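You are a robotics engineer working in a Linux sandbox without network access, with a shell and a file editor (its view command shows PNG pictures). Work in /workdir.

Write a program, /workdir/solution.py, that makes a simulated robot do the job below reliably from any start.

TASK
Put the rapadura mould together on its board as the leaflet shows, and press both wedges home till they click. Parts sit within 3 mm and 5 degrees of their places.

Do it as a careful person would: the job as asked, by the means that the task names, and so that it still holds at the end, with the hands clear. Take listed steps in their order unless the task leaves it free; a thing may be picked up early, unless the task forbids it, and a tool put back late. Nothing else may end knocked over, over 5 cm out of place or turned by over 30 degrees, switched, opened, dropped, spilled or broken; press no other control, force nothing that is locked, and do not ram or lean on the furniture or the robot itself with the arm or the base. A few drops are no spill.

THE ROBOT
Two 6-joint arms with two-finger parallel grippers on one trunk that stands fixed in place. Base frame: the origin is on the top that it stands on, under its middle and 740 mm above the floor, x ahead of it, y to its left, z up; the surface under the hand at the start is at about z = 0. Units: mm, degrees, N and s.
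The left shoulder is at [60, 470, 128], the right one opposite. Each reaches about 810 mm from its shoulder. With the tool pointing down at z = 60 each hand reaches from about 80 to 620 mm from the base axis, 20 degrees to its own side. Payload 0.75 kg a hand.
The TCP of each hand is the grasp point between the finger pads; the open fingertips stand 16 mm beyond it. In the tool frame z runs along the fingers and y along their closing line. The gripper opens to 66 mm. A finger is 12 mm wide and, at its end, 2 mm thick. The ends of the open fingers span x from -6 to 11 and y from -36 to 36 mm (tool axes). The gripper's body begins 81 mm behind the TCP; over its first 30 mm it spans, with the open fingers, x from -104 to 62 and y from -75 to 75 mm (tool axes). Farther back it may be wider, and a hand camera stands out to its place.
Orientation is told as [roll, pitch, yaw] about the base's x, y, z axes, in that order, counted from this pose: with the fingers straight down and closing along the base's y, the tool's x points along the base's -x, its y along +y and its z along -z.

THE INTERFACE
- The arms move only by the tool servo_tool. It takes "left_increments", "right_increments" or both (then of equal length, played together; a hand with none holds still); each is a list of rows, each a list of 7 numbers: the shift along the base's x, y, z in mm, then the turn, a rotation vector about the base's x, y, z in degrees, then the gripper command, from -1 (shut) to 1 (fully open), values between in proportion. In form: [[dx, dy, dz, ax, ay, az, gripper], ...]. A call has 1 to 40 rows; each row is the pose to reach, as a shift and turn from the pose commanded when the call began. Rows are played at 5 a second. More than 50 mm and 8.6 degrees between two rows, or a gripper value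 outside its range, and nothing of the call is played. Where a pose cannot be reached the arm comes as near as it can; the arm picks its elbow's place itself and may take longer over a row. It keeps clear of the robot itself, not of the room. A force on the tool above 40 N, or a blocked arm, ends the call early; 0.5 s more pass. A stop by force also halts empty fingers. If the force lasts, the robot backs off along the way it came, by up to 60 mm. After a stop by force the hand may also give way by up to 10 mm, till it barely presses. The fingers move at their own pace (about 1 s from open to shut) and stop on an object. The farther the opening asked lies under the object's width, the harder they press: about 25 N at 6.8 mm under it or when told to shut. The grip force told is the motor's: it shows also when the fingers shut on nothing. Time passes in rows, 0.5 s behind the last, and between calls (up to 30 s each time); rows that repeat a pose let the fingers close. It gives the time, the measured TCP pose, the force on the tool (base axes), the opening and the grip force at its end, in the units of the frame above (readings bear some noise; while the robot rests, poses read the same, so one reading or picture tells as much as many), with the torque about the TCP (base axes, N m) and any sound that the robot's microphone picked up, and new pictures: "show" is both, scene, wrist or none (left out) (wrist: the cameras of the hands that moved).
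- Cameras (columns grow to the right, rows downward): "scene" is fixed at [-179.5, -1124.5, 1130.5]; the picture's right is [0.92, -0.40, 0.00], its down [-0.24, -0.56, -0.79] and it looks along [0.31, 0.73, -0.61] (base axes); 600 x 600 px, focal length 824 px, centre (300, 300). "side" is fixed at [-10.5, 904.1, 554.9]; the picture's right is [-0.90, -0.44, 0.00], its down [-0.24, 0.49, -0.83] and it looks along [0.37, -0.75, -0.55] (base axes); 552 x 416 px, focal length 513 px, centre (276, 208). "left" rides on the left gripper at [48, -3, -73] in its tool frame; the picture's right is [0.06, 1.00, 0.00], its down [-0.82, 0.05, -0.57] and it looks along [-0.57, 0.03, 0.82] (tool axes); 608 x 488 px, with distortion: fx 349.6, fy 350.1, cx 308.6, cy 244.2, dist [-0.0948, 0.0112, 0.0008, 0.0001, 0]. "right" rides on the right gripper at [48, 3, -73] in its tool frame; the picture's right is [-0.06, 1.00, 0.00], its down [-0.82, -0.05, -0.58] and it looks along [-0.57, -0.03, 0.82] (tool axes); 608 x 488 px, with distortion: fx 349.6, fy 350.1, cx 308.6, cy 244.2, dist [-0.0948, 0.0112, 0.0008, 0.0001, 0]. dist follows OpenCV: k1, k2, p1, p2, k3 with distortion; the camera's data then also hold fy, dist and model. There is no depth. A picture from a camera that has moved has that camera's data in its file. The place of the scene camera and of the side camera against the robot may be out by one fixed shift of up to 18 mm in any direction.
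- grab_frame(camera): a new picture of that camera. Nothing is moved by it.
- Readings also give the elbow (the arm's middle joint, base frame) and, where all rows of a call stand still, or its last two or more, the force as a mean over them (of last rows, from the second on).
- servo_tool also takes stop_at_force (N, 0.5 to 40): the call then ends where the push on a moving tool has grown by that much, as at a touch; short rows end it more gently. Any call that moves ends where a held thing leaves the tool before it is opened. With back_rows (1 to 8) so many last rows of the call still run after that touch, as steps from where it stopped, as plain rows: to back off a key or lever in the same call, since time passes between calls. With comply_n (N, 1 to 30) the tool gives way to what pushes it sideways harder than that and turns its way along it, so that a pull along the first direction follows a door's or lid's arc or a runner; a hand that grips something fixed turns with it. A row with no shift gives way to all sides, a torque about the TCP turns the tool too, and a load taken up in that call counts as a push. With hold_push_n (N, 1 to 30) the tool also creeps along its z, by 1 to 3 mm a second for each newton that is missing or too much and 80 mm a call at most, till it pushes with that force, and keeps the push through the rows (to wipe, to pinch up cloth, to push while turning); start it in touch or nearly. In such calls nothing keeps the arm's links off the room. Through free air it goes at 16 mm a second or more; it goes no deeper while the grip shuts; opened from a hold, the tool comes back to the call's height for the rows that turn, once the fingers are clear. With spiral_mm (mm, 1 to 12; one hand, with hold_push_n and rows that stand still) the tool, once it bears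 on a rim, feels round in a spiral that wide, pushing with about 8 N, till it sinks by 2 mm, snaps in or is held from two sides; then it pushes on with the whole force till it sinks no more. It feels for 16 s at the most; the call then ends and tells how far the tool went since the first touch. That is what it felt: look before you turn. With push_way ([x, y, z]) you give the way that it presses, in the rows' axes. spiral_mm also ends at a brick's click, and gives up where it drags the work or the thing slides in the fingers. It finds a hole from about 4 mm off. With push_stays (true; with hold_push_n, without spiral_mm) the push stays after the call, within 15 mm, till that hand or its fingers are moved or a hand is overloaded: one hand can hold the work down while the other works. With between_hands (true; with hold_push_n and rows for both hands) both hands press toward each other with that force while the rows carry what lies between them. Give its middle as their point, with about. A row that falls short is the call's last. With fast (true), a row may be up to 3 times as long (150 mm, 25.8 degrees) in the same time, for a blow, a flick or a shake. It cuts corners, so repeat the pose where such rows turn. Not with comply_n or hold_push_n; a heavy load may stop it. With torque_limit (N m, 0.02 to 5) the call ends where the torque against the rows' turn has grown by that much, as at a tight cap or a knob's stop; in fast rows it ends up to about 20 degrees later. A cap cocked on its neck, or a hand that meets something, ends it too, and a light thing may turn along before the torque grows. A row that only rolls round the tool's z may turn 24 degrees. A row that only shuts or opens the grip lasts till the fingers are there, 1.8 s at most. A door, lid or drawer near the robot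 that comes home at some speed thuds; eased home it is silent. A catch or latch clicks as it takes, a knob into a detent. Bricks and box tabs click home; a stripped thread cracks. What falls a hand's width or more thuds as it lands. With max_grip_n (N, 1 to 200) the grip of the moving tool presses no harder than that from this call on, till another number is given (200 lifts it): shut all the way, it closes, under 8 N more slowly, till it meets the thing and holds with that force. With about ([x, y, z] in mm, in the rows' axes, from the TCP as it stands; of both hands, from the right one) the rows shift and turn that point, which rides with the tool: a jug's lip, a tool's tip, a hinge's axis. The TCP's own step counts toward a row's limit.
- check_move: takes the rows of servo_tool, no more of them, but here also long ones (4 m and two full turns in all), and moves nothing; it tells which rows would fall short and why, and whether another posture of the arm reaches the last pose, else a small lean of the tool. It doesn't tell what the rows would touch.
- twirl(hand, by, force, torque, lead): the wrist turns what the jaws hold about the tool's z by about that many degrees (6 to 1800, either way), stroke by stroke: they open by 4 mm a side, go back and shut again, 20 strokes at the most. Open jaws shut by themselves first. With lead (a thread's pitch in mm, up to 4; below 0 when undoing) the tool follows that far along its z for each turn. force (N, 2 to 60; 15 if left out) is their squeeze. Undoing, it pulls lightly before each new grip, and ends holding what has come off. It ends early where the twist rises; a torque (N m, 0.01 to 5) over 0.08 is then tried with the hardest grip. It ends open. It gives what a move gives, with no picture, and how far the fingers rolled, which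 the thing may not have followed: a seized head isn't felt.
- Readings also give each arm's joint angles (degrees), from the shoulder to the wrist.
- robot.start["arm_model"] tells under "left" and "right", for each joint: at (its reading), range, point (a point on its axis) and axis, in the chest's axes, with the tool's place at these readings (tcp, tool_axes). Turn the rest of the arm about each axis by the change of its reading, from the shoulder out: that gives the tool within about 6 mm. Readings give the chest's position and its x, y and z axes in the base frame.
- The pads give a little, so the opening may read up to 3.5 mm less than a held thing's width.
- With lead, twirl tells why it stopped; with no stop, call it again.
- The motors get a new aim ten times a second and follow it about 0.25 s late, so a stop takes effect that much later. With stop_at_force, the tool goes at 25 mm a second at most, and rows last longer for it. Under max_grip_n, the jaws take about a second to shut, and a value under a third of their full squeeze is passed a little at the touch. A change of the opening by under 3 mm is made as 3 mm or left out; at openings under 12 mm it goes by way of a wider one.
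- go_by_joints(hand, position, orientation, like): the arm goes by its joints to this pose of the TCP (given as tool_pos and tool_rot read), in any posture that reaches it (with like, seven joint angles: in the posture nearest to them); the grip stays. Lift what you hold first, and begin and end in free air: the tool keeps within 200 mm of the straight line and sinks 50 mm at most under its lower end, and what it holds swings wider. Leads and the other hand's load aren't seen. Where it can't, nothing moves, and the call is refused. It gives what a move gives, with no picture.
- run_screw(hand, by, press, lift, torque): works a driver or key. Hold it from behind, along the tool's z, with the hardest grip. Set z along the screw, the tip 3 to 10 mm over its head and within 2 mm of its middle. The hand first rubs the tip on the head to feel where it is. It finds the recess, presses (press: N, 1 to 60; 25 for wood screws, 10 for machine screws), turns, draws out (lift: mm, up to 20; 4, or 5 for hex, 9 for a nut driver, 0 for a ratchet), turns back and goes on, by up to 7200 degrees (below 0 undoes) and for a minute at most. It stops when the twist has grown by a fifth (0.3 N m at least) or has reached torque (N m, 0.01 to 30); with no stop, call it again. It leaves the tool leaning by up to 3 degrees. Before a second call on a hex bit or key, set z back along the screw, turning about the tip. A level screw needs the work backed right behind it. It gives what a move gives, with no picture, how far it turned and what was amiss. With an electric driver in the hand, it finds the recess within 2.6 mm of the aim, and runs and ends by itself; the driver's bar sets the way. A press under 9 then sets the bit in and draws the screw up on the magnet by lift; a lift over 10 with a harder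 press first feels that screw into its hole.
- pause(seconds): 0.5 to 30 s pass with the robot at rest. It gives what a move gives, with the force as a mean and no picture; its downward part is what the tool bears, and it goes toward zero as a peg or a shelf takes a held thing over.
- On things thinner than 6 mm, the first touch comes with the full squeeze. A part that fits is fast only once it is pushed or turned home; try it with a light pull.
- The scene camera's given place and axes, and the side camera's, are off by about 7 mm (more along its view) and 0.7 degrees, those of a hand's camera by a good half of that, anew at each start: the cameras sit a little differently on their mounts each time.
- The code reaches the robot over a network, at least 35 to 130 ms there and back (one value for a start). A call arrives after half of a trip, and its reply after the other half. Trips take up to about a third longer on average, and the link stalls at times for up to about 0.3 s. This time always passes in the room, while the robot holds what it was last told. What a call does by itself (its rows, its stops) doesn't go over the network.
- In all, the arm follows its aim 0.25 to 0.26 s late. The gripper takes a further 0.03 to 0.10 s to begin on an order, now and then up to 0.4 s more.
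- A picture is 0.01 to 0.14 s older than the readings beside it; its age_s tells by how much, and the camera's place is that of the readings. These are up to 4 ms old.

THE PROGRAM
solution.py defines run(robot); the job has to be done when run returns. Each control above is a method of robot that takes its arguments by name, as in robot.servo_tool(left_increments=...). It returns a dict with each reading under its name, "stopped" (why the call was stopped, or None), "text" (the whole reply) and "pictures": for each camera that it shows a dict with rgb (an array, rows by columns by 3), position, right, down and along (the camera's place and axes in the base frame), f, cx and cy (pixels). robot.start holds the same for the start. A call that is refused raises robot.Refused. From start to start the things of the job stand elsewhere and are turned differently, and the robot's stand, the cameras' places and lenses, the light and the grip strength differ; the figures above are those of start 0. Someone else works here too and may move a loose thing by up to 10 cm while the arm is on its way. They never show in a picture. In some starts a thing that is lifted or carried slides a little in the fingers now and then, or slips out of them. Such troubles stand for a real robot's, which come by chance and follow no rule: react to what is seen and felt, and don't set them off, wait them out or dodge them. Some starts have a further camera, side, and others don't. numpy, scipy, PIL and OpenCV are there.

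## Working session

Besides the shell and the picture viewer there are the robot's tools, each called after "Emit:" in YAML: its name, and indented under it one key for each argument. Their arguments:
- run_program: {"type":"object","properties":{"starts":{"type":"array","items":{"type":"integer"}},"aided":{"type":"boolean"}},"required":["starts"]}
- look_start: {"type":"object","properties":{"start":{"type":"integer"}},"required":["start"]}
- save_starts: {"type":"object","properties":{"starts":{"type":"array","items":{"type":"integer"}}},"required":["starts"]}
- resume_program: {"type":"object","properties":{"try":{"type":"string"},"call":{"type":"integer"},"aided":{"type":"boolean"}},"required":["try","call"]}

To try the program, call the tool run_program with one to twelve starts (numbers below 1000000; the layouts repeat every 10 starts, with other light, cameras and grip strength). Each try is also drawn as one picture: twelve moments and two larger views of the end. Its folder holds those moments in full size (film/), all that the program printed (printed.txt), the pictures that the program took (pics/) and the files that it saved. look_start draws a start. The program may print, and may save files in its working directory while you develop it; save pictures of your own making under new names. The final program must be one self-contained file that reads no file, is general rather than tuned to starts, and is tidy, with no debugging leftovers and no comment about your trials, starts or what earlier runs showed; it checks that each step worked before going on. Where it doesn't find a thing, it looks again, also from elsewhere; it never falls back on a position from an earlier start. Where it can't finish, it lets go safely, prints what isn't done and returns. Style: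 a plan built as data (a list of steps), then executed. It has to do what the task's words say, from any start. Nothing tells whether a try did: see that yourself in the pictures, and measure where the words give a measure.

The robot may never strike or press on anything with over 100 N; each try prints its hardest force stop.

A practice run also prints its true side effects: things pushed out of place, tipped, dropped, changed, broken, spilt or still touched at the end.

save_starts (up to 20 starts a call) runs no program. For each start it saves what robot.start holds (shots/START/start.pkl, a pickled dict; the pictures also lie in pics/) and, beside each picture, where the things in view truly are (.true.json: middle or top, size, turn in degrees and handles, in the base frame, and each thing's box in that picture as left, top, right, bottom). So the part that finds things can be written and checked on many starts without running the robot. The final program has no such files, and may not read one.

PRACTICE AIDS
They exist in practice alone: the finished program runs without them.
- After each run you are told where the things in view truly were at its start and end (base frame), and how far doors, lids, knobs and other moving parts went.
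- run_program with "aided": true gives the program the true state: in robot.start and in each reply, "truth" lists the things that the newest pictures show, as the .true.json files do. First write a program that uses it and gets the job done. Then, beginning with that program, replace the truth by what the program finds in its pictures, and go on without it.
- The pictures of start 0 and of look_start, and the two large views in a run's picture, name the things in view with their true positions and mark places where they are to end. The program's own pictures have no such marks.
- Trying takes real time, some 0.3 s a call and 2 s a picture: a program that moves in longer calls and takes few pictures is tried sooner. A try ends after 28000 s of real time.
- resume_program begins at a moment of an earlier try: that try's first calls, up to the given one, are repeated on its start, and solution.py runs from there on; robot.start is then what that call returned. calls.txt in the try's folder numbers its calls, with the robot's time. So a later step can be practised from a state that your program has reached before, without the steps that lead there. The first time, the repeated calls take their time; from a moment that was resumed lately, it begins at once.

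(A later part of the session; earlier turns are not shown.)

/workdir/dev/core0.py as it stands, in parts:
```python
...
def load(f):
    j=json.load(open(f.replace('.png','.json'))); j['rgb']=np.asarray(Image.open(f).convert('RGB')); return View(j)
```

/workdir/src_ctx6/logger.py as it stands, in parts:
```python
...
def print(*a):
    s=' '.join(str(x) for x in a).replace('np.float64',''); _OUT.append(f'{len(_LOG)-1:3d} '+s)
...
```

```bash
cd /workdir; cat src/p6_grasp.py src/p2_vision.py
```

```text
# ---------------------------------------------------------------- grasps

def finger_points(opening):
    return np.array([(x, side * (opening / 2 + y), FINGERTIP - up) for up in np.arange(0, 70, 4.0) for side in (1, -1)
                     for x in np.linspace(-4 - 0.35 * up, 9 + 0.2 * up, 4) for y in (0, 2 + 0.46 * up)])


# Points on the hand camera and on the gripper's body, in tool axes.
BODY_POINTS = np.array([(x, y, z) for x, z in ((40, -72), (65, -61), (78, -80)) for y in range(-24, 25, 8)]
                       + [(x, y, -81) for x in np.linspace(-104, 62, 18) for y in np.linspace(-75, 75, 16)])


def clearance(points, prisms):
    return min([points[:, 2].min()] + [prism.distance(points) for prism in prisms])


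def crowding(tool, points, prisms, room=8):
    """A cost that grows as points of the hand come near the table or the prisms."""
    return max(room - clearance(apply(tool, points), prisms), 0) ** 2 / 4


@dataclass(eq=False)
class Grasp:
    """A way to hold a part: the tool's pose in the part's axes before and after the fingers shut.

    `roll` is the angle between the two, and `seats` tells whether the part can be put in while it is held so.
    """
    open_pose: np.ndarray
    shut_pose: np.ndarray
    roll: float
    width: float
    cost: float
    seats: bool

    @property
    def opening(self):
        return self.width + (16 if self.seats else 13) + abs(self.roll) / 2


def grasps_at(pads, width, leans, rolls=(0,), back=0, cost=0, seats=False):
    """Grasps that come down along the z of the frame `pads`, and shut along its y."""
    to_tool = DOWN @ pose(-PADS - (0, 0, back))
    for flip, lean, roll in product((0, 180), leans, rolls):
        leaning = pads @ placed(yaw=flip, pitch=-lean)
        yield Grasp(leaning @ placed(roll=roll) @ to_tool, leaning @ to_tool, roll, width,
                    cost + (lean / 12) ** 2 + abs(roll), seats)


def slat_grasps(shape, top_offsets, solid_offsets):
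    """From the top and the foot across the slat's thickness, from either face across its height."""
    thickness, height = shape.size[1:]
    for x in top_offsets:
        yield from grasps_at(placed(x, 0, height / 2 + 6.7), thickness, (0, 8, -8, 15, -15, 22, -22, 28, -28),
                             (0, 7, -7, 13, -13), cost=abs(x) / 10, seats=True)
    for x, roll in product(solid_offsets, (180, 90, -90)):
        yield from grasps_at(placed(x, 0, height / 2, roll=roll), thickness if roll == 180 else height,
                             (0, 15, -15, 28, -28), back=4.5, cost=abs(x) / 25)


def wedge_grasps():
    """At either end: across the wedge's width from all round, across its thickness from either side."""
    for grasp in grasps_at(placed(6, 0, 48), WEDGE.size[1], (-25, -15, -32, -40, -46, 0, 15, 25, 32, 40), seats=True):
        camera_misses_slanted_face = grasp.shut_pose[0, 0] < 0
        grasp.cost += 5 * camera_misses_slanted_face
        yield grasp
    for z, thickness in ((14, 11.8), (48, 18.5)):
        middle = placed(thickness / 2, 0, z, pitch=5.6)
        for pitch in range(0, 360, 45):
            yield from grasps_at(middle @ placed(pitch=pitch), WEDGE.size[1], (0, 15, -15), (0, 10, -10), back=4.5, cost=1)
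        for roll in (90, -90):
            yield from grasps_at(middle @ placed(roll=roll) @ placed(yaw=90), thickness, (0, 15, -15, 30, -30), cost=1)


GRASPS = {shape: sorted(found, key=lambda grasp: grasp.cost) for shape, found in (
    (LONG, slat_grasps(LONG, (0, 15, -15, 55, -55, 70, -70), (0, 70, -70))),
    (CROSS, slat_grasps(CROSS, (33, -33, 45, -45, 60, -60), (33, -33, 46, -46))),
    (WEDGE, wedge_grasps()))}
LIFT, MEETING_POINT = 45, (320, 0, 200)


class Planner:
    """Chooses grasps, places on the table, and how the hands pass a fallen part between them."""
    EASY, FAIR, HOPELESS, HANDOVER = 11, 30, 80, 15

    def __init__(self, scene):
        self.scene = scene

    @staticmethod
    def taking_cost(arm, part, grasp, obstacles):
        tool = part.place @ grasp.open_pose
        if tool[2, 2] > -0.6 or not arm.can_use(tool, LIFT):
            return np.inf
        tilt = np.degrees(np.arcsin(abs((part.place @ grasp.shut_pose)[2, 1])))
        fingers = crowding(tool, finger_points(grasp.opening), obstacles, 8 if part.stands else 5)
        if fingers > 5 and not part.stands:
            return np.inf
        return grasp.cost + (tilt / 15) ** 2 + max(fingers, crowding(tool, BODY_POINTS, obstacles))

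    @staticmethod
    def placing_cost(arm, start, there, lift, width, obstacles):
        """The cost of bringing the tool from `start` to `there`, where it lets go `lift` higher at the most."""
        effort = arm.effort(start, there)
        if effort == np.inf:
            return effort
        return (effort + crowding(there, BODY_POINTS, obstacles)
                + 10 * crowding(shifted(there, z=lift), finger_points(width), obstacles, 1.5))

    def choose(self, arm, parts, goals, lift=0):
        """The cost of the best way for one hand to bring a part to a goal, that part, the grasp and the goal."""
        best = self.HOPELESS, None, None, None
        for part in parts:
            obstacles = self.scene.obstacles(without=part)
            for grasp in GRASPS[part.shape]:
                if not grasp.seats or grasp.cost >= best[0]:
                    continue
                taking = self.taking_cost(arm, part, grasp, obstacles)
                for goal in goals if taking < best[0] else ():
                    cost = taking + self.placing_cost(arm, part.place @ grasp.open_pose, goal @ grasp.shut_pose,
                                                      lift, grasp.width, obstacles)
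                    if cost < best[0]:
                        best = cost, part, grasp, goal
        return best

    def free_spots(self, shape, ideal, without=None):
        """Both ways to stand a part on the table, clear of all else and near the ideal place."""
        obstacles = self.scene.obstacles(without)

        def cost(spot):
            room = min(prism.distance(Part(shape, spot).spine) for prism in obstacles)
            return norm(spot[:2, 3] - ideal) / 20 + max(40 - room, 0)

        steps = range(-90, 91, 15)
        spots = (placed(ideal[0] + x, ideal[1] + y, 0, yaw) for x, y, yaw in product(steps, steps, (0, 90)))
        spot = min(spots, key=cost)
        return [spot, spot @ placed(yaw=180)]

    def resting_place(self, arm):
        """A free place for the held part, on that of its sides which is turned away from the hand."""
        shape, turns = arm.held, Rotation.create_group("O").as_matrix()
        spot = self.free_spots(shape, (330, 420) if arm.side == "left" else (300, -300))[0]
        places = [spot @ pose(rotation=axes) for axes in turns if shape is WEDGE or abs(axes[0, 0]) > 0.5]
        places = [shifted(place, z=-apply(place, shape.corners)[:, 2].min()) for place in places]
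        return min(places, key=lambda place: min(arm.effort(arm.tool, place @ inv(arm.hold)), 15)
                   + 40 * (place @ inv(arm.hold))[2, 2])

    def way_out(self, part):
        """The short slide over the table that leaves most room around a lying part."""
        obstacles = self.scene.obstacles(without=part)
        points = np.vstack([part.spine, apply(part.place, part.shape.outline)]) * (1, 1, 0) + (0, 0, 10)

        def room(shift):
            return min(prism.distance(points + shift) for prism in obstacles)

        shifts = [turn((0, 0, yaw)) @ (length, 0, 0) for yaw, length in product(range(0, 360, 20), (20, 35, 50, 65))]
        return max(shifts, key=lambda shift: min(room(shift), 32) + min(room(shift / 2), 5) - norm(shift) / 20)

    def touching(self, point, start):
        """The cost, the arm and the pose with which shut fingertips best bear down on the point."""
        obstacles = self.scene.obstacles()
        tools = [hand(*point, yaw, lean) @ pose((-PADS[0], 0, -FINGERTIP))
                 for yaw, lean in product(range(0, 360, 30), (0, 12, -12, 24, -24))]
        return min(((arm.effort(arm.tool, tool) + 100 * (1 + tool[2, 2]) + (arm is not start)
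                     + crowding(shifted(tool, z=6), finger_points(0), obstacles, 4), arm, tool)
                    for arm, tool in product(self.scene.arms.values(), tools)), key=lambda choice: choice[0])

    def meeting(self, shape, giver, held_at, width, grasp):
        """The part's pose in which the other hand best takes it by the grasp, or None where it cannot."""
        taker, offered = self.scene.other(giver), grasp.shut_pose
        if held_at[:3, 2] @ offered[:3, 2] > 0.45 or norm(apply(held_at, PADS) - apply(offered, PADS)) < 25:
            return None
        outline = apply(inv(held_at) @ offered, gripper(round(grasp.opening)).outline)
        gaps = [prism.distance(outline) for prism in gripper(round(width + 14)).prisms]
        if min(gaps[:8]) < 10 or min(gaps[8:]) < 20:
            return None
        to_left = (offered - held_at)[:3, 2] * (1 if giver.side == "left" else -1)
        level = pose(rotation=Rotation.align_vectors([(0, 1, 0)], [to_left])[0].as_matrix())
        best, least = None, np.inf
        for yaw, pitch in product((0, 25, -25), range(0, 360, 20)):
            place = placed(*MEETING_POINT, yaw, pitch) @ level @ pose(-(held_at + offered)[:3, 3] / 2)
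            tools = place @ held_at, place @ offered, place @ offered @ placed(z=-100)
            slope = abs(place[2, 0]) * (shape is not WEDGE)
            if slope > 0.5 or max(tool[2, 2] for tool in tools) > 0.1:
                continue
            postures = [arm.joints_for(tool, margin=3) for arm, tool in zip((giver, taker, taker), tools)]
            if all(joints is not None for joints in postures):
                cost = 3 * slope + sum((joints[3] / 90) ** 2 + (joints[5] / 150) ** 2 for joints in postures[:2])
                best, least = (place, cost) if cost < least else (best, least)
        return best

    def onward(self, shape, giver, grasp, handovers, finals):
        """The grasps by which the part is passed on so many times, to end in one of the final ones; or None."""
        if not handovers:
            return []
        for offered in finals if handovers == 1 else GRASPS[shape]:
            if not offered.roll and self.meeting(shape, giver, grasp.shut_pose, grasp.width, offered) is not None:
                rest = self.onward(shape, self.scene.other(giver), offered, handovers - 1, finals)
                if rest is not None:
                    return [offered] + rest
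        return None

    def relay(self, arm, part, goals, lift):
        """The hand that takes the part, and the grasps, one a hand in turn, after which `arm` can put it in."""
        obstacles, all_grasps = self.scene.obstacles(without=part), GRASPS[part.shape]
        ends = {grasp: grasp.cost + min(self.placing_cost(arm, DOWN, goal @ grasp.shut_pose, lift, grasp.width, obstacles)
                                        for goal in goals) for grasp in all_grasps if grasp.seats and not grasp.roll}
        finals = sorted((grasp for grasp in ends if ends[grasp] < self.FAIR / 2), key=ends.get)
        starts = {(first, grasp, handovers): self.taking_cost(first, part, grasp, obstacles) + self.HANDOVER * handovers
                  for first, handovers in ((self.scene.other(arm), 1), (arm, 2)) for grasp in all_grasps}
        for first, grasp, handovers in sorted(starts, key=starts.get)[:20]:
            if starts[first, grasp, handovers] < self.HOPELESS:
                rest = self.onward(part.shape, first, grasp, handovers, finals)
                if rest:
                    return first, [grasp] + rest
        return None, []


# ---------------------------------------------------------------- pictures

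def camera_pose(picture):
    axes = np.transpose([picture[key] for key in ("right", "down", "along")])
    return pose(picture["position"], squared_up(axes))


class View:
    """One picture of a hand camera. Points and poses are in the camera's axes."""

    def __init__(self, picture):
        self.camera = camera_pose(picture)
        self.rgb = cv2.GaussianBlur(picture["rgb"].astype(np.float32), (0, 0), 0.7)
        self.size = np.array(self.rgb.shape[1::-1])
        self.focal = np.array([picture["f"], picture.get("fy", picture["f"])])
        self.centre = np.array([picture["cx"], picture["cy"]]) - 0.5
        self.distortion = picture.get("dist", np.zeros(5))
        self.clear = np.pad(np.ones(self.size[::-1] - 8, np.uint8), 4)

    def project(self, points):
        x, y = (np.clip(points[..., k] / np.maximum(points[..., 2], 1e-3), -1.6, 1.6) for k in (0, 1))
        k1, k2, p1, p2, k3 = self.distortion
        r = x * x + y * y
        gain = 1 + r * (k1 + r * (k2 + r * k3))
        bent = (x * gain + 2 * p1 * x * y + p2 * (r + 2 * x * x), y * gain + 2 * p2 * x * y + p1 * (r + 2 * y * y))
        return np.stack(bent, -1) * self.focal + self.centre

    def cover(self, outline, margin):
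        """Leaves out of sight what lies within the outline, or `margin` pixels from it."""
        dense = np.concatenate(np.linspace(outline, np.roll(outline, -1, 0), 12, axis=1))
        pixels = [self.project(dense).round().astype(np.int32)]
        cv2.fillPoly(self.clear, pixels, 0)
        cv2.polylines(self.clear, pixels, True, 0, 2 * margin)

    def sees(self, points):
        column, row = np.moveaxis(np.clip(self.project(points).round().astype(int), 0, self.size - 1), -1, 0)
        return (self.clear[row, column] > 0) & (points[..., 2] > 15)

    @staticmethod
    def sample(image, pixels):
        return cv2.remap(image, pixels.astype(np.float32), None, cv2.INTER_LINEAR, borderMode=cv2.BORDER_REPLICATE)

    @cached_property
    def colours(self):
        """For each part colour, how much every pixel looks like it (-1 to 1), judged against the table."""
        tone = np.log(cv2.GaussianBlur(self.rgb, (0, 0), 0.8) + 8)
        hues = tone[..., :2] - tone[..., 1:]
        bright = hues[(self.clear > 0) & (tone[..., 1] > np.log(80))]
        table = np.array([0.1, 0.18])
        for radius in (0.13, 0.1, 0.07):
            near = bright[norm(bright - table, axis=1) < radius]
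            table = np.median(near, axis=0) if len(near) > 3000 else table
        red, yellow = np.moveaxis(hues - table, -1, 0)
        like_table = (norm(hues - table, axis=2) < 0.07) & (self.clear > 0) & (tone[..., 1] > np.log(60))
        light = tone[..., 1] - (np.median(tone[..., 1][like_table]) if like_table.any() else np.log(150))
        stands_out = tone[..., 1] - np.log(cv2.medianBlur(self.rgb[..., 1].astype(np.uint8), 101) + 8.0)
        brown = np.minimum((red - 0.14) / 0.05, (0.52 - red + yellow) / 0.1)
        likeness = {"brown": brown,
                    "light brown": np.minimum(brown, (light + yellow + 0.3) / 0.15),
                    "yellow": np.minimum((stands_out - 0.16) / 0.06, (yellow - red - 0.025) / 0.02),
                    "light yellow": np.minimum((light + 2 * (yellow - red) - 0.25) / 0.1, (yellow + 0.04) / 0.03),
                    "red": (red - yellow - 0.48) / 0.1}
        return {name: np.clip(values, -1, 1).astype(np.float32) for name, values in likeness.items()}

    def shows(self, shape, place):
        """Whether the shape's colour is to be seen anywhere well inside its outline."""
        points = apply(place, 0.4 * shape.middle + 0.6 * shape.corners)
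        return np.any(self.sees(points) & (self.sample(self.colours[shape.colour], self.project(points)[None]) > 0))

    def edge_points(self, shape, place, blockers):
        """Points on the shape's visible edges, closer together on short ones, and the edges' directions."""
        starts, spans = shape.edges[:, 0], shape.edges[:, 1] - shape.edges[:, 0]
        counts = np.ceil(norm(spans, axis=1)).astype(int)
        edge = np.repeat(np.arange(len(counts)), counts)
        index = np.concatenate([np.arange(count) + 0.5 for count in counts])
        steps = spans[edge] / counts[edge, None]
        points = starts[edge] + steps * index[:, None]
        pitch = norm(self.project(apply(place, points + steps)) - self.project(apply(place, points)), axis=1)
        off_corners = np.minimum(index, counts[edge] - index) * pitch > 3
        chosen = np.flatnonzero(self.sees(apply(place, points)) & off_corners)
        gap = np.clip(counts[edge] * pitch / 10, shape.finest_gap, 7)
        chosen = chosen[np.diff(np.floor(np.cumsum((pitch / gap)[chosen])), prepend=-1) > 0]
        for prism in shape.prisms:
            chosen = chosen[~prism.hides(points[chosen], inv(place)[:3, 3])]
        for prism in blockers:
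            chosen = chosen[~prism.hides(apply(place, points[chosen]), np.zeros(3))]
        return points[chosen], steps[chosen]

    def steps_across(self, pixels, normals, reach):
        """Offsets and clearness (0 to 1) of the colour steps along each normal."""
        offsets = np.arange(-reach - 2, reach + 2.1, 0.5)
        lines = pixels[:, None] + offsets[:, None] * normals[:, None]
        tangents = normals[:, None, ::-1] * (-1, 1)
        profile = np.mean([self.sample(self.rgb, lines + side * tangents) for side in (-3, -1.5, 0, 1.5, 3)], 0)
        slope = norm(profile[:, 3:] - profile[:, :-3], axis=2) / 1.5
        contrast = (slope / (norm(profile[:, 3:] + profile[:, :-3], axis=2) / 2 + 30))[:, 1:-1]
        before, peak, after = slope[:, :-2], slope[:, 1:-1], slope[:, 2:]
        found = offsets[1:-4] + 0.75 + 0.25 * (before - after) / np.minimum(before - 2 * peak + after, -1e-9)
        clearness = np.where((peak > before) & (peak >= after), contrast ** 2 / (contrast ** 2 + 0.035 ** 2), 0)
        best = np.argsort(-clearness, axis=1)[:, :3 + reach // 4]
        return np.take_along_axis(found, best, 1), np.take_along_axis(clearness, best, 1)


@dataclass
class Fit:
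    """A shape laid over a picture: the nudge to the guess, and how well how many edge points are met."""
    change: np.ndarray
    spread: np.ndarray
    prior: np.ndarray
    score: float = 0.0
    count: int = 0

    @property
    def support(self):
        return self.count * (self.score - 0.4)

    @property
    def merit(self):
        """Like the support, but the number of points counts less."""
        return np.sqrt(self.count) * (self.score - 0.4)


SCATTER = np.vstack([np.zeros(6), np.random.default_rng(0).normal(size=(47, 6))])
# Rounds of a fit: number of starts, their scatter, and the first and last tolerance in pixels.
FIT_ROUNDS = ((48, 1.0, 7, 2), (24, 0.6, 5, 1.5), (1, 0, 2, 1.2), (1, 0, 1.5, 0.9))


def edge_model(view, shape, guess, change, blockers):
    """The pixels of the shape's edge points, their normals, and how far a further change moves them along these."""
    points, directions = view.edge_points(shape, guess @ nudge(change), blockers)

    def pixels_at(six, where=points):
        return view.project(apply(guess @ nudge(six), where))

    pixels = pixels_at(change)
    normals = (pixels_at(change, points + 0.1 * directions) - pixels)[:, ::-1] * (-1, 1)
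    normals /= norm(normals, axis=1, keepdims=True) + 1e-12
    slopes = [((pixels_at(change + 0.01 * unit) - pixels) * normals).sum(1) / 0.01 for unit in np.eye(6)]
    return view, pixels, normals, np.transpose(slopes)


def fit_shape(shape, spread, *sights):
    """Fits the shape's edges to one or more pictures.

    A sight is a view, the guessed pose in its axes and the prisms that may block it.
    `spread` is the covariance of a nudge to the guess.
    """
    firmness, root = inv(spread), np.linalg.cholesky(spread)
    change = np.zeros(6)
    for starts, scatter, coarse, fine in FIT_ROUNDS:
        models = [edge_model(view, shape, guess, change, blockers) for view, guess, blockers in sights]
        slopes = np.vstack([model[3] for model in models])
        if len(slopes) < 8:
            return Fit(np.zeros(6), spread, spread)
        reach = int(min(2.5 * coarse + 2 * scatter * np.percentile(norm(slopes @ root, axis=1), 90), 60))
        offsets, clearness = np.hstack([view.steps_across(pixels, normals, reach)
                                        for view, pixels, normals, _ in models if len(pixels)])
        trials = scatter * SCATTER[:starts] @ root.T
        for tolerance in np.geomspace(coarse, fine, 8):
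            misses = offsets - (trials @ slopes.T)[:, :, None]
            weights = clearness * np.exp(-0.5 * (misses / tolerance) ** 2)
            aims = offsets[np.arange(len(slopes)), weights.argmax(2)]
            weights = weights.max(2)
            weighted = weights[:, None] * slopes.T / (2 * tolerance) ** 2
            information = weighted @ slopes + firmness
            trials = np.linalg.solve(information, weighted @ aims[..., None] - (firmness @ change)[:, None])[..., 0]
        changes = change + trials
        best = np.argmax(weights.sum(1) / 4 - (changes @ firmness * changes).sum(1) / 2)
        change = changes[best]
    return Fit(change, inv(information[best]), spread, weights[best].mean(), len(slopes))


def leeway(sigmas, pivot=(0, 0, 0)):
    """The covariance of a nudge whose turns go about the pivot."""
    lever = np.eye(6)
    lever[:3, 3:] = np.radians(np.cross(pivot, np.eye(3)).T)
    return lever @ np.diag(np.square(sigmas)) @ lever.T


def colour_matches(view, camera, colour, footprint, heights, region, yaws, most):
    """Places (x, y, yaw) in the region where a body of that colour and footprint may stand."""
    pitch = np.clip(min(footprint) / 8, 2.5, 5)
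    x, y = np.meshgrid(np.arange(*region[:2], pitch), np.arange(*region[2:], pitch))
    layers = [apply(inv(camera), np.dstack([x, y, np.full_like(x, z)])) for z in heights]
    filled = np.min([view.sample(view.colours[colour], view.project(layer)) * view.sees(layer) for layer in layers], 0)

    def outside(dx, dy, yaw, size):
        along, across = turn((0, 0, -yaw))[:2, :2] @ np.stack([dx.ravel(), dy.ravel()])
        return np.maximum(np.abs(along) - size[0] / 2, np.abs(across) - size[1] / 2).reshape(dx.shape)

    half = int((norm(footprint) / 2 + 10) / pitch)
    span = np.arange(-half, half + 1) * pitch
    scores = []
    for yaw in yaws:
        distance = outside(*np.meshgrid(span, span), yaw, footprint)
        body, halo = (distance < 0) & (distance > -40), (distance > 1) & (distance < 4 * pitch)
        kernel = (body / body.sum() - 0.5 * halo / halo.sum()).astype(np.float32)
        scores.append(cv2.filter2D(filled, -1, kernel, borderType=cv2.BORDER_CONSTANT))
    score, best_yaw = np.max(scores, 0), np.asarray(yaws)[np.argmax(scores, 0)]
    matches = []
    while len(matches) < most and score.max() > 0.55:
        at = np.unravel_index(score.argmax(), score.shape)
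        matches.append((x[at], y[at], best_yaw[at]))
        score[outside(x - x[at], y - y[at], best_yaw[at], np.multiply(footprint, (1.6, 1))) < 10] = 0
    return matches
```

```bash
cd /workdir; cat src/p7_job.py; cat src/logger.py src/x_drop2.py
```

```text
# ---------------------------------------------------------------- handling parts

PARKED = {"left": hand(260, 420, 240), "right": hand(260, -400, 240)}
SAFE_HEIGHT, HOVER = 145, 4.5
CARRY_HEIGHTS = {LONG: 100, CROSS: 120, WEDGE: 105}


def upward(tool):
    """The steepest way along which open fingers slide off what they hold."""
    way = np.cross(tool[:3, 1], np.cross((0, 0, 1), tool[:3, 1]))
    return way / norm(way)


class Hands:
    """Moves the hands about, and takes, passes on and releases parts."""

    def __init__(self, scene, planner):
        self.scene, self.planner = scene, planner

    @staticmethod
    def park(arm):
        if norm(difference(PARKED[arm.side], arm.tool)) > 30:
            arm.move(arm.raised(arm.tool, SAFE_HEIGHT), PARKED[arm.side], step=42)

    def travel(self, arm, goal, opening=Arm.FULL_OPENING):
        """Takes the empty hand over all parts to the goal, with the other hand out of the way."""
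        self.park(self.scene.other(arm))
        arm.ask_opening(opening)
        arm.move(arm.raised(arm.tool, SAFE_HEIGHT), arm.raised(goal, SAFE_HEIGHT), goal, step=42)

    def view(self, arm, goal):
        self.travel(arm, goal)
        self.scene.look(arm)

    def look_at(self, first, point, bearing, distance):
        """Looks at the point from one side, with either hand. The arm that did it, or None."""
        for arm in (first, self.scene.other(first)):
            goal = arm.facing(point, bearing, distance, 32)
            outline = gripper(Arm.FULL_OPENING).outline
            if goal is not None and clearance(apply(goal, outline), self.scene.obstacles()) > 15:
                self.view(arm, goal)
                return arm
        return None

    def close_on(self, arm, part, grasp, way):
        """Lines the open hand up with the part, goes in against `way`, and shuts the fingers on it."""
        def tool_at(lift):
            return shifted(part.place @ grasp.open_pose, *(lift * way))

        for lift in (LIFT, 32, 32, 32):
            arm.settle(tool_at(lift), 1.5)
            self.scene.look(arm)
            if not self.scene.confirm(arm, part, lift == LIFT):
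                self.scene.doubt(part)
                raise Trouble(f"the {part.shape.name} is not where it was")
            miss = difference(tool_at(lift), arm.tool)
            print('   take', lift, miss)  # dev
            if norm(np.cross(miss[:3], way)) < 2.5 and norm(miss[3:]) < 6:
                break
        arm.move(tool_at(0), step=6)
        arm.settle(tool_at(0), 1.2)
        miss = PADS - apply(inv(arm.tool) @ part.place @ grasp.open_pose, PADS)
        arm.grip(0)
        print('   gripped', arm.opening, miss)  # dev
        if abs(arm.opening - grasp.width) > 4:
            self.scene.doubt(part)
            raise Trouble(f"the fingers did not shut on the {part.shape.name}")
        arm.held = part.shape
        arm.hold = arm.last_seating = shifted(inv(grasp.shut_pose), *miss * (-1, 0, -1))

    def take(self, arm, part, grasp):
        way = upward(part.place @ grasp.shut_pose)
        self.travel(arm, shifted(part.place @ grasp.open_pose, *(LIFT * way)), grasp.opening)
        self.close_on(arm, part, grasp, way)
        self.scene.loose.remove(part)
        self.scene.pockets += part.pocket
        arm.move(shifted(arm.tool, z=20), step=7)
        self.lift(arm)

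    def hand_over(self, giver, grasp):
        """Passes the held part to the other hand, which takes it by the grasp."""
        taker = self.scene.other(giver)
        place = self.planner.meeting(giver.held, giver, inv(giver.hold), giver.opening, grasp)
        if place is None:
            raise Trouble(f"the {giver.held.name} cannot be passed on as it is held")
        self.park(taker)
        giver.move(giver.raised(giver.tool, MEETING_POINT[2]), place @ inv(giver.hold), step=25)
        self.scene.look(giver)
        part = Part(giver.held, giver.tool @ giver.hold)
        tool = part.place @ grasp.open_pose
        taker.ask_opening(grasp.opening)
        taker.move(tool @ placed(z=-100), tool @ placed(z=-LIFT), step=30)
        self.close_on(taker, part, grasp, -tool[:3, 2])
        self.let_go(giver)
        self.park(giver)
        self.scene.look(taker)

    @staticmethod
    def lift(arm):
        """Raises the held part till it clears all others."""
        rise = max(CARRY_HEIGHTS[arm.held] - arm.lowest(arm.tool), 0)
        arm.move(arm.raised(arm.tool, arm.tool[2, 3] + min(rise, 25)), arm.raised(arm.tool, arm.tool[2, 3] + rise),
                 step=20)

    def carry(self, arm, goal):
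        """Brings the held part over the goal, keeping it away from the leaflet behind the board."""
        self.park(self.scene.other(arm))
        place, tool = arm.tool @ arm.hold, goal @ inv(arm.hold)
        back = shifted(arm.tool, x=min(self.scene.board[0, 3] + 30 - place[0, 3], 0))
        over = arm.raised(tool, tool[2, 3] + CARRY_HEIGHTS[arm.held] - goal[2, 3])
        arm.move(arm.raised(back, 0), arm.raised(over, back[2, 3]), over, step=25)
        self.scene.look(arm)

    def set_down(self, arm, spot):
        self.carry(arm, spot)
        arm.settle(shifted(spot, z=10) @ inv(arm.hold), 1.5)
        arm.go(shifted(spot, z=-4) @ inv(arm.hold), step=3, touching=True)
        self.scene.loose.append(Part(arm.held, shifted(spot, *(arm.tool @ arm.hold - spot)[:2, 3])))
        self.let_go(arm)

    @staticmethod
    def let_go(arm):
        """Opens the fingers and draws them off: upward near the table, backward in the air."""
        arm.held = None
        arm.relax()
        arm.grip(min(arm.opening + 14, arm.FULL_OPENING))
        way = 35 * upward(arm.tool) if arm.tool[2, 3] < SAFE_HEIGHT else -70 * arm.tool[:3, 2]
        arm.move(arm.raised(shifted(arm.tool, *way), 0), step=10)
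        arm.grip(arm.FULL_OPENING)

    def poise(self, first, point):
        """Brings the shut fingertips of either hand just over the point. That arm, and its pose at the touch."""
        cost, arm, tool = self.planner.touching(point, first)
        if cost > Planner.HOPELESS:
            raise Trouble(f"no fingertip gets at {point.round()}")
        self.travel(arm, shifted(tool, z=25), 0)
        self.scene.look(arm)
        arm.settle(shifted(tool, z=8), 1.2)
        return arm, tool

    def press(self, first, point):
        arm, tool = self.poise(first, point)
        arm.push(20)
        arm.move(shifted(tool, z=25), step=10)

    def slide_clear(self, first, part):
        """Draws a lying part, under the fingertips, away from what it lies against."""
        shift, solid = self.planner.way_out(part), part.shape.middle + (0, 0, 9 * (part.shape is CROSS))
        face = np.argmax(np.abs(part.place[2, :3]) / part.shape.size)
        solid[face] += np.sign(part.place[2, face]) * part.shape.size[face] / 2
        print('  slide', apply(part.place, solid), shift)  # dev
        arm, tool = self.poise(first, apply(part.place, solid))
        arm.go(shifted(tool, z=-6), shifted(tool, *shift[:2], 6 - apply(part.place, solid)[2]), step=4, touching=True)
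        arm.move(shifted(arm.tool, z=35), step=10)
        part.place = shifted(part.place, *shift)
        self.scene.doubt(part)


class Placing:
    """The held part on its way into a seat."""

    def __init__(self, scene, arm, seat):
        self.scene, self.arm, self.seat, self.watcher = scene, arm, seat, None
        costs = [Planner.placing_cost(arm, arm.tool, scene.board @ place @ inv(arm.hold), seat.release,
                                      seat.shape.size[1], scene.obstacles()) for place in seat.places]
        self.place = seat.places[np.argmin(costs)]
        if min(costs) == np.inf:
            raise Trouble(f"the {seat.shape.name} cannot be brought to its seat as it is held")

    def goal(self, lift=0, along=0):
        return self.scene.board @ self.place @ placed(along, 0, lift)

    def tool_at(self, lift, along=0):
        return self.goal(lift, along) @ inv(self.arm.hold)

    def offsets(self, along=0, tool=None):
        """How far each corner of the part's foot is from its place."""
        foot, tool = self.seat.shape.foot, self.arm.tool if tool is None else tool
        return apply(inv(self.goal(0, along)) @ tool @ self.arm.hold, foot) - foot

    def miss(self, along, tool=None):
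        """The sideways error, as a share of what the seat forgives."""
        return norm(self.offsets(along, tool)[:, :2] / self.seat.slack, axis=1).max()

    def off(self):  # dev
        return nudge_of(inv(self.goal()) @ self.arm.tool @ self.arm.hold)  # dev

    def post_watcher(self):
        """Has the free hand look on from the side, from where a slat's slide in the fingers shows best."""
        other = self.scene.other(self.arm)
        goal = other.facing(self.goal(self.seat.entry + 20)[:3, 3], -90, 285, 55)
        if goal is not None:
            other.ask_opening(other.FULL_OPENING)
            other.move(shifted(goal, y=-60), goal, step=42)
            self.watcher = other
            self.scene.watch(other)

    def look(self):
        self.scene.look(self.arm)
        if self.watcher:
            self.scene.watch(self.watcher)

    def line_up(self, along=0):
        """Brings the part just above the mould, till the picture shows it in line with its seat."""
        for _ in range(5):
            self.arm.settle(self.tool_at(self.seat.entry + 7, along), 1)
            self.look()
            print('   line up', round(self.miss(along), 2), self.off())  # dev
            if self.miss(along) < 1.5:
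                return
        if self.miss(along) > 4:
            raise Trouble(f"the {self.seat.shape.name} does not come in line with its seat")

    def hover(self, along):
        """Brings the part a little above where the fit gets tight, so that a push takes it there."""
        arm = self.arm
        for _ in range(5):
            arm.go(arm.dipped(self.tool_at(self.seat.gate, along), -HOVER), step=4, touching=True)
            print('   hover', along, round(self.miss(along, arm.dipped(arm.tool, self.offsets()[:, 2].mean() - self.seat.gate)), 2), self.off(), arm.force)  # dev
            if self.miss(along, arm.dipped(arm.tool, self.offsets()[:, 2].mean() - self.seat.gate)) < 1:
                break

    def ease_in(self):
        """Lowers a slat; where it stands on an edge, lifts it and tries a little further along."""
        arm, gate = self.arm, self.seat.gate
        if self.seat.shape is CROSS:
            self.post_watcher()
        self.line_up()
        for along in (0, 1, -1, 2, -2, 3, -3):
            self.hover(along)
            arm.push(HOVER + 7.5)
            self.look()
            print('   peck ', along, self.off(), arm.force, self.offsets()[:, 2].max().round(1))  # dev
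            if self.offsets()[:, 2].max() < gate - 2:
                break
        else:
            raise Trouble(f"the {self.seat.shape.name} does not go into its seat")
        mould = self.scene.mould.moved(self.scene.board)
        for lift in np.arange(0, gate - 7.5):
            if clearance(apply(self.tool_at(lift), finger_points(arm.opening)), mould) > 1.5:
                arm.go(self.tool_at(lift - 1.5, self.offsets()[:, 0].mean()), step=3, touching=True)
                print('   down', lift, self.off(), arm.force)  # dev
                break

    def drive_in(self):
        """Lowers a wedge along its ramp and presses it. Where it doesn't click, lifts it and tries again."""
        for along in (1.8, 3, 0.5):
            self.line_up(2.5)
            self.arm.go(self.tool_at(20, 2), step=4, touching=True)
            self.hover(along)
            self.arm.push(*range(12, 41, 4))
            if self.arm.clicked:
                break


# ---------------------------------------------------------------- the job

SEATS = ([Seat(LONG, placed(0, y, GROOVE_FLOOR), 5, 5, (0.7, 1.0), "left") for y in GROOVES]
         + [Seat(CROSS, placed(x, 0, BOARD_TOP, 90), 36, 17.5, (0.6, 1.2), "left") for x in (-35, 35, 105, -105)]
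         + [Seat(WEDGE, placed(111.5, y, BOARD_TOP), 36, 0, (1.0, 1.2), "right") for y in (-33, 33)])
VIEWS = {LONG: ("left", [hand(330, 450, 300, 0, 20), hand(380, 440, 300, -90, 20),
                         hand(380, 560, 300, -90, 20), hand(260, 380, 300, 0, 15)]),
         CROSS: ("right", [hand(330, -220, 280, 90, 15), hand(200, -160, 280, 90, 10),
                           hand(220, -130, 280, 0, 10), hand(380, -170, 250, 0, 10)]),
         WEDGE: ("right", [hand(420, -130, 230), hand(470, -220, 230, 80),
                           hand(400, -60, 190, -30), hand(380, -250, 250, 0, 10)])}
TABLE_SPOTS = ((340, 150), (400, -120), (380, 440), (180, -80), (180, 300), (350, -350))
WITHIN_BOTH_REACHES = (290, -80)
MOST_HEIGHT = 2.5


class Job:
    """The actions of the plan's steps. Each may be called again after it raised Trouble."""

    def __init__(self, robot):
        self.scene = Scene(robot)
        self.planner = Planner(self.scene)
        self.hands = Hands(self.scene, self.planner)
        self.left, self.right = self.scene.arms.values()

    def find_board(self):
        for goal in (hand(360, 300, 230, -90), hand(300, 170, 280), hand(380, 250, 300, -90, 10)):
            self.hands.view(self.left, goal)
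            if self.scene.find_board(self.left):
                break
        else:
            raise Trouble("the board is not to be seen")
        for arm, goal in ((self.left, hand(-80, 0, 140)), (self.left, hand(-20, 0, 170, 90)),
                          (self.right, hand(200, 0, 170, 180)), (self.right, hand(150, 20, 170, 0, 15))):
            self.hands.view(arm, self.scene.board @ goal)

    def search_around(self, missed):
        """Looks from several sides at where a part was missed."""
        point, views = np.array([*missed.middle[:2], 30]), []
        for bearing in (0, 90, 180, 270, 45, 225, 135, 315):
            arm = self.hands.look_at(self.left if point[1] > 50 else self.right, point, bearing, 300)
            views += [arm.view] if arm else []
            if len(views) == 5:
                break
        if len(views) > 2:
            self.scene.spot_fallen(views, missed)

    def survey(self, shape):
        """The loose parts of a kind that may be taken next. Where some are missing, looks for them anew."""
        scene = self.scene
        wanted = sum(seat.shape is shape and seat not in scene.filled for seat in SEATS)
        if len(scene.parts(shape)) != wanted:
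            scene.loose = [part for part in scene.loose if part.shape is not shape or not part.stands]
            for missed in reversed(scene.missed):
                if missed.shape is shape and len(scene.parts(shape)) < wanted:
                    self.search_around(missed)
            side, goals = VIEWS[shape]
            for goal in goals:
                if len(scene.parts(shape)) < wanted:
                    self.hands.view(scene.arms[side], goal)
                    scene.spot(scene.arms[side], shape)
            for x, y in TABLE_SPOTS:
                if not scene.parts(shape):
                    self.search_around(Part(shape, placed(x, y)))
            print('  found', shape.name, [(*part.middle.round(), round(yaw_of(part.place))) for part in scene.parts(shape)])  # dev
        parts = scene.parts(shape)
        if not parts:
            raise Trouble(f"no loose {shape.name} is to be seen")
        if len(parts) == wanted:
            scene.missed = [missed for missed in scene.missed if missed.shape is not shape]
        urgent = [part for part in parts if not part.stands and (scene.in_the_way(part) or part.middle[2] > 30)]
        if urgent:
            return [max(urgent, key=lambda part: part.middle[2])]
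        return [part for part in parts if part.stands] or parts

    def bring_near(self, parts):
        """Has the right hand stand a cross slat where the left one reaches it. False if it cannot."""
        choices = [self.planner.choose(self.right, [part], self.planner.free_spots(CROSS, WITHIN_BOTH_REACHES, part))
                   for part in parts]
        cost, part, grasp, spot = min(choices, key=lambda choice: choice[0])
        if cost < Planner.FAIR:
            print('  stage', part.middle, spot[:3, 3], yaw_of(spot), nudge_of(grasp.open_pose @ DOWN), cost)  # dev
            self.hands.take(self.right, part, grasp)
            self.hands.set_down(self.right, spot)
        return cost < Planner.FAIR

    def pass_to(self, arm, part, goals, seat):
        """Takes up a part that lies awkwardly, and hands it on till the arm holds it right. False if there is no way."""
        holder, grasps = self.planner.relay(arm, part, goals, seat.release)
        if holder:
            print('  relay', holder.side, part.middle, [(g.shut_pose[:3, 3].round().tolist(), g.shut_pose[:3, 2].round(1).tolist()) for g in grasps])  # dev
            self.hands.take(holder, part, grasps[0])
        for offered in grasps[1:]:
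            self.hands.hand_over(holder, offered)
            holder = self.scene.other(holder)
        return holder is not None

    def fetch(self, arm, seat):
        """Gets a part into the hand, held so that it can go into the seat."""
        goals = [self.scene.board @ place for place in seat.places]
        for rounds_left in (3, 2, 1, 0):
            parts = self.survey(seat.shape)
            cost, part, grasp, _ = self.planner.choose(arm, parts, goals, seat.release)
            if seat.shape is CROSS and cost > Planner.EASY and rounds_left == 3 and self.bring_near(parts):
                continue
            if cost > Planner.FAIR and any(self.pass_to(arm, awkward, goals, seat) for awkward in parts):
                return
            if part:
                print('  chose', part.middle, nudge_of(grasp.open_pose @ DOWN), round(cost, 1))  # dev
                self.hands.take(arm, part, grasp)
                return
            if parts[0].stands or not rounds_left:
                self.scene.doubt(parts[0])
            elif not self.put_aside(parts[0]):
                self.hands.slide_clear(arm, parts[0])
        raise Trouble(f"no {seat.shape.name} can be taken")

    def put_aside(self, part):
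        """Takes a part up in any way, and lays it in the open. False if no grasp has room."""
        obstacles = self.scene.obstacles(without=part)
        costs = {(arm, grasp): Planner.taking_cost(arm, part, grasp, obstacles)
                 for arm, grasp in product((self.left, self.right), GRASPS[part.shape])}
        arm, grasp = min(costs, key=costs.get)
        if costs[arm, grasp] > Planner.HOPELESS:
            return False
        print('  aside', arm.side, part.middle, round(costs[arm, grasp]))  # dev
        self.hands.take(arm, part, grasp)
        self.hands.set_down(arm, self.planner.resting_place(arm))
        return True

    def inspect(self, seat):
        """The part that lies in or on the seat, seen from the side, or None."""
        point = apply(self.scene.board @ seat.place, seat.shape.middle)
        across = {LONG: 180, CROSS: 90, WEDGE: -110}[seat.shape]
        for bearing, distance in ((across, 190), (across + 35, 210), (across - 35, 230), (across + 180, 230)):
            arm = self.hands.look_at(self.scene.arms[seat.side], point, bearing, distance)
            part = arm and self.scene.in_seat(arm, seat)
            if part:
                return part
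        return None

    def finish(self, seat):
        """Notes whether the seat is filled: by a wedge that has clicked, or by a slat that is seen to be down."""
        scene, is_wedge = self.scene, seat.shape is WEDGE
        scene.mark(seat, is_wedge and self.right.clicked)
        if seat in scene.filled:
            self.right.clicked = False
            return
        part = self.inspect(seat)
        if part and MOST_HEIGHT < scene.height_in(seat, part) < seat.gate - 2:
            self.hands.press(self.left, apply(part.place, (0, 0, seat.shape.high[2])))
            part = self.inspect(seat)
        if part and (is_wedge or scene.height_in(seat, part) > MOST_HEIGHT):
            scene.loose.append(part)
        elif part:
            scene.mark(seat, True)

    def fill(self, seat):
        scene, arm = self.scene, self.scene.arms[seat.side]
        for part in [part for part in scene.loose if part.shape is not seat.shape and scene.in_the_way(part)]:
            if not self.put_aside(part):
                scene.doubt(part)
                raise Trouble(f"a {part.shape.name} lies in the way")
        self.fetch(arm, seat)
        placing = Placing(scene, arm, seat)
        self.hands.carry(arm, placing.goal())
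        if seat.shape is WEDGE:
            placing.drive_in()
        else:
            placing.ease_in()
        self.hands.let_go(arm)
        self.finish(seat)
        if seat not in scene.filled:
            scene.missed.append(Part(seat.shape, scene.board @ seat.place))
            raise Trouble(f"the {seat.shape.name} is not home in its seat")

    def clear_hands(self):
        for arm in (self.left, self.right):
            self.hands.park(arm)

    def empty_hands(self):
        """Gets both hands clear of whatever they touch, and sets down what they hold."""
        for arm in sorted((self.left, self.right), key=lambda arm: bool(arm.held)):
            if arm.held:
                self.hands.lift(arm)
                self.hands.set_down(arm, self.planner.resting_place(arm))
            else:
                self.hands.let_go(arm)
            if arm.lost:
                self.scene.doubt(arm.lost)
                arm.lost = None

    def recover(self, seat):
        """After trouble: empties the hands, and finds out how the seat and the slats that lie free in theirs are."""
        scene = self.scene
        self.empty_hands()
        for other in [other for other in scene.filled if other.shape is scene.filled[-1].shape is not WEDGE]:
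            self.finish(other)
            if other not in scene.filled:
                scene.missed.append(Part(other.shape, scene.board @ other.place))
        if seat and not any(scene.in_the_way(part) for part in scene.parts(seat.shape)):
            self.finish(seat)


# ---------------------------------------------------------------- the plan

@dataclass(eq=False)
class Step:
    """A step with a seat is done as long as that seat is filled; any other, once it has run."""
    name: str
    action: callable
    arguments: tuple = ()
    seat: Seat = None


def filling_steps(shape, wording):
    seats = [seat for seat in SEATS if seat.shape is shape]
    return [Step(wording.format(number), Job.fill, (seat,), seat) for number, seat in enumerate(seats, 1)]


PLAN = [Step("find the board", Job.find_board),
        Step("find the wedges", Job.survey, (WEDGE,)),
        Step("find the cross slats", Job.survey, (CROSS,)),
        *filling_steps(LONG, "stand long slat {} in its groove"),
        *filling_steps(CROSS, "lay cross slat {} into its notches"),
        *filling_steps(WEDGE, "press wedge {} home"),
        Step("clear the hands", Job.clear_hands)]
ATTEMPTS = 6


def run(robot):
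    job, have_run, failures, upset = Job(robot), set(), Counter(), False

    def steps_left():
        return [step for step in PLAN if not (step.seat in job.scene.filled if step.seat else step in have_run)]

    while steps_left() and max(failures.values(), default=0) < ATTEMPTS:
        step = steps_left()[0]
        print('recover' if upset else step.name)  # dev
        try:
            if upset:
                job.recover(step.seat)
                upset = False
            else:
                step.action(job, *step.arguments)
                have_run.add(step)
        except (Trouble, robot.Refused) as trouble:
            print(f"{step.name}: TROUBLE {trouble}")
            failures[step] += 1
            upset = True
    if not steps_left():
        print("The mould is together, and both wedges have clicked.")
        return
    for last_step in (job.empty_hands, job.empty_hands, job.clear_hands):
        try:
            last_step()
        except (Trouble, robot.Refused) as trouble:
            print(f"letting go: {trouble}")
    print("Not done:", "; ".join(step.name for step in steps_left()))


import pickle as _pickle, traceback as _tb, builtins as _bi
_FITS=[]; _OUT=[]; _LOG=[]
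def print(*a):
    s=' '.join(str(x) for x in a).replace('np.float64',''); _OUT.append(f'{len(_LOG)-1:3d} '+s)
class _Logged:
    def __init__(s, robot):
        s._r=robot; s.start=robot.start; s.Refused=robot.Refused; _LOG.append(('start',{},s._strip(robot.start)))
    def _strip(s,o):
        o=dict(o); o['pictures']={k:{a:b for a,b in p.items() if a!='rgb'} for k,p in (o.get('pictures') or {}).items()}; return o
    def __getattr__(s,name):
        def call(**kw):
            o=getattr(s._r,name)(**kw); _LOG.append((name,kw,s._strip(o))); return o
        return call
_init=View.__init__
def _new_init(self,picture):
    _init(self,picture); self.call=len(_LOG)-1; self.pos=picture['position']
View.__init__=_new_init
_fit=fit_shape
def fit_shape(shape,spread,*sights):
    f=_fit(shape,spread,*sights)
    for view,guess,blockers in sights:
        T=guess@nudge(f.change); P,_=view.edge_points(shape,T,blockers)
        _FITS.append(dict(call=view.call,pos=view.pos,name=getattr(shape,'name','fingers'),guess=guess,place=T,score=float(f.score),count=f.count,change=f.change,sd=np.sqrt(np.diag(f.spread)),px=view.project(apply(T,P)).astype(np.float16)))
    return f
_run=run
def run(robot):
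    np.set_printoptions(suppress=True,linewidth=200,precision=1)
    r=_Logged(robot)
    try: _run(r)
    except Exception: print(_tb.format_exc()[-900:])
    finally:
        _pickle.dump(_LOG,open('log.pkl','wb')); _pickle.dump(_FITS,open('fits.pkl','wb')); open('out.txt','w').write('\n'.join(_OUT)+'\n')
        _bi.print('\n'.join(_OUT[-2:])[-400:])

_carry=Hands.carry; _state={}
_run0=run
def run(robot):
    rng=np.random.default_rng(int(abs(robot.start['pictures']['left']['rgb'].astype(int).sum())))
    _state.update(rng=rng,todo={int(rng.integers(0,3)),int(rng.integers(3,7)),int(rng.integers(7,9))})
    _run0(robot)
def carry(self,arm,goal):
    n=len(self.scene.filled); rng=_state['rng']
    if n in _state['todo'] and goal[2,3]>20:
        _state['todo'].remove(n)
        over=arm.raised(goal@inv(arm.hold),arm.tool[2,3]); path=[arm.tool]+arm.way(arm.tool,over,10)
        k=int(rng.integers(0,len(path)-2)); arm.go(path[k])
        arm.lost=Part(arm.held,arm.tool@arm.hold); arm.held=None; arm.ask_opening(45); arm.follow(path[k:k+3])
        raise Trouble('forced drop')
    _carry(self,arm,goal)
Hands.carry=carry
```

```bash
cd /workdir/dev; cat replay.py; cat sub.py; cat > t_oor.py <<'E'
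import pickle,glob,re,sys,collections
for d in sorted(glob.glob('../runs/02[0-9]_start*'))+sorted(glob.glob('../runs/01[0-9]_start*')):
    try: L=pickle.load(open(d+'/log.pkl','rb'))
    except Exception as e: continue
    hits=[(i,re.findall(r'[^\n]*(?:out of reach|short by)[^\n]*',o.get('text',''))) for i,(n,k,o) in enumerate(L) if 'short by' in o.get('text','') or 'out of reach' in o.get('text','')]
    if hits: print(d[8:],len(L),[ (i,re.findall(r'short by ([\d.]+)',h[0])[:1]) for i,h in hits][:14])
E
python3 t_oor.py
```

```text
"""Replays a logged run through its own solution.py; hook(S) may patch the module first."""
from lib import *
import types,tempfile
class Out(Exception): pass
def replay(d,hook=None,source=None,upto=10**9):
    log=load_log(d); S=types.ModuleType('S'); sys.modules['S']=S
    exec(compile(open(source or d+'/solution.py').read(),'sol','exec'),S.__dict__)
    class R:
        start=log[0][2]; Refused=type('Refused',(Exception,),{}); k=0
        def __getattr__(s,name):
            def call(**kw):
                R.k+=1
                if R.k>=min(len(log),upto) or log[R.k][0]!=name: raise Out(f'{R.k} {name}')
                return log[R.k][2]
            return call
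    S.R=R; S.LOG=log
    if hook: hook(S)
    here=os.getcwd(); os.chdir(tempfile.mkdtemp())
    try: S.run(R())
    finally: os.chdir(here)
    return S
def sub(f,a,b):
    f='/workdir/src/'+f+'.py'; s=open(f).read(); assert s.count(a)==1,(f,s.count(a),a); open(f,'w').write(s.replace(a,b))
def cut(f,a,b,new):
    """replace from marker a up to (not including) marker b"""
    f='/workdir/src/'+f+'.py'; s=open(f).read(); assert s.count(a)==1,(f,s.count(a),a); i=s.index(a); j=s.index(b,i+1) if b else len(s); open(f,'w').write(s[:i]+new+s[j:])
025_start13 644 [(616, ['3.0']), (618, ['30.0']), (619, ['9.0']), (621, ['22.0'])]
025_start4 509 [(481, ['4.0']), (482, ['29.0']), (483, ['33.0']), (484, ['33.0']), (485, ['33.0']), (487, ['31.0']), (488, ['32.0']), (489, ['33.0']), (490, ['30.0']), (492, ['37.0']), (493, ['36.0']), (494, ['39.0']), (495, ['33.0']), (497, ['44.0'])]
025_start9 629 [(598, ['6.0']), (600, ['9.0']), (601, ['3.0']), (602, ['11.0']), (603, ['6.0']), (604, ['11.0']), (605, ['5.0']), (607, ['11.0']), (609, ['4.0']), (611, ['4.0']), (613, ['13.0']), (616, ['13.0']), (618, ['12.0']), (620, ['9.0'])]
010_start4 669 [(3, ['43.0']), (4, ['20.0']), (11, ['36.0']), (12, ['16.0']), (19, ['42.0']), (20, ['17.0']), (27, ['35.0']), (28, ['14.0']), (35, ['79.0']), (36, ['61.0']), (37, ['41.0']), (38, ['20.0']), (43, ['34.0']), (51, ['54.0'])]
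```

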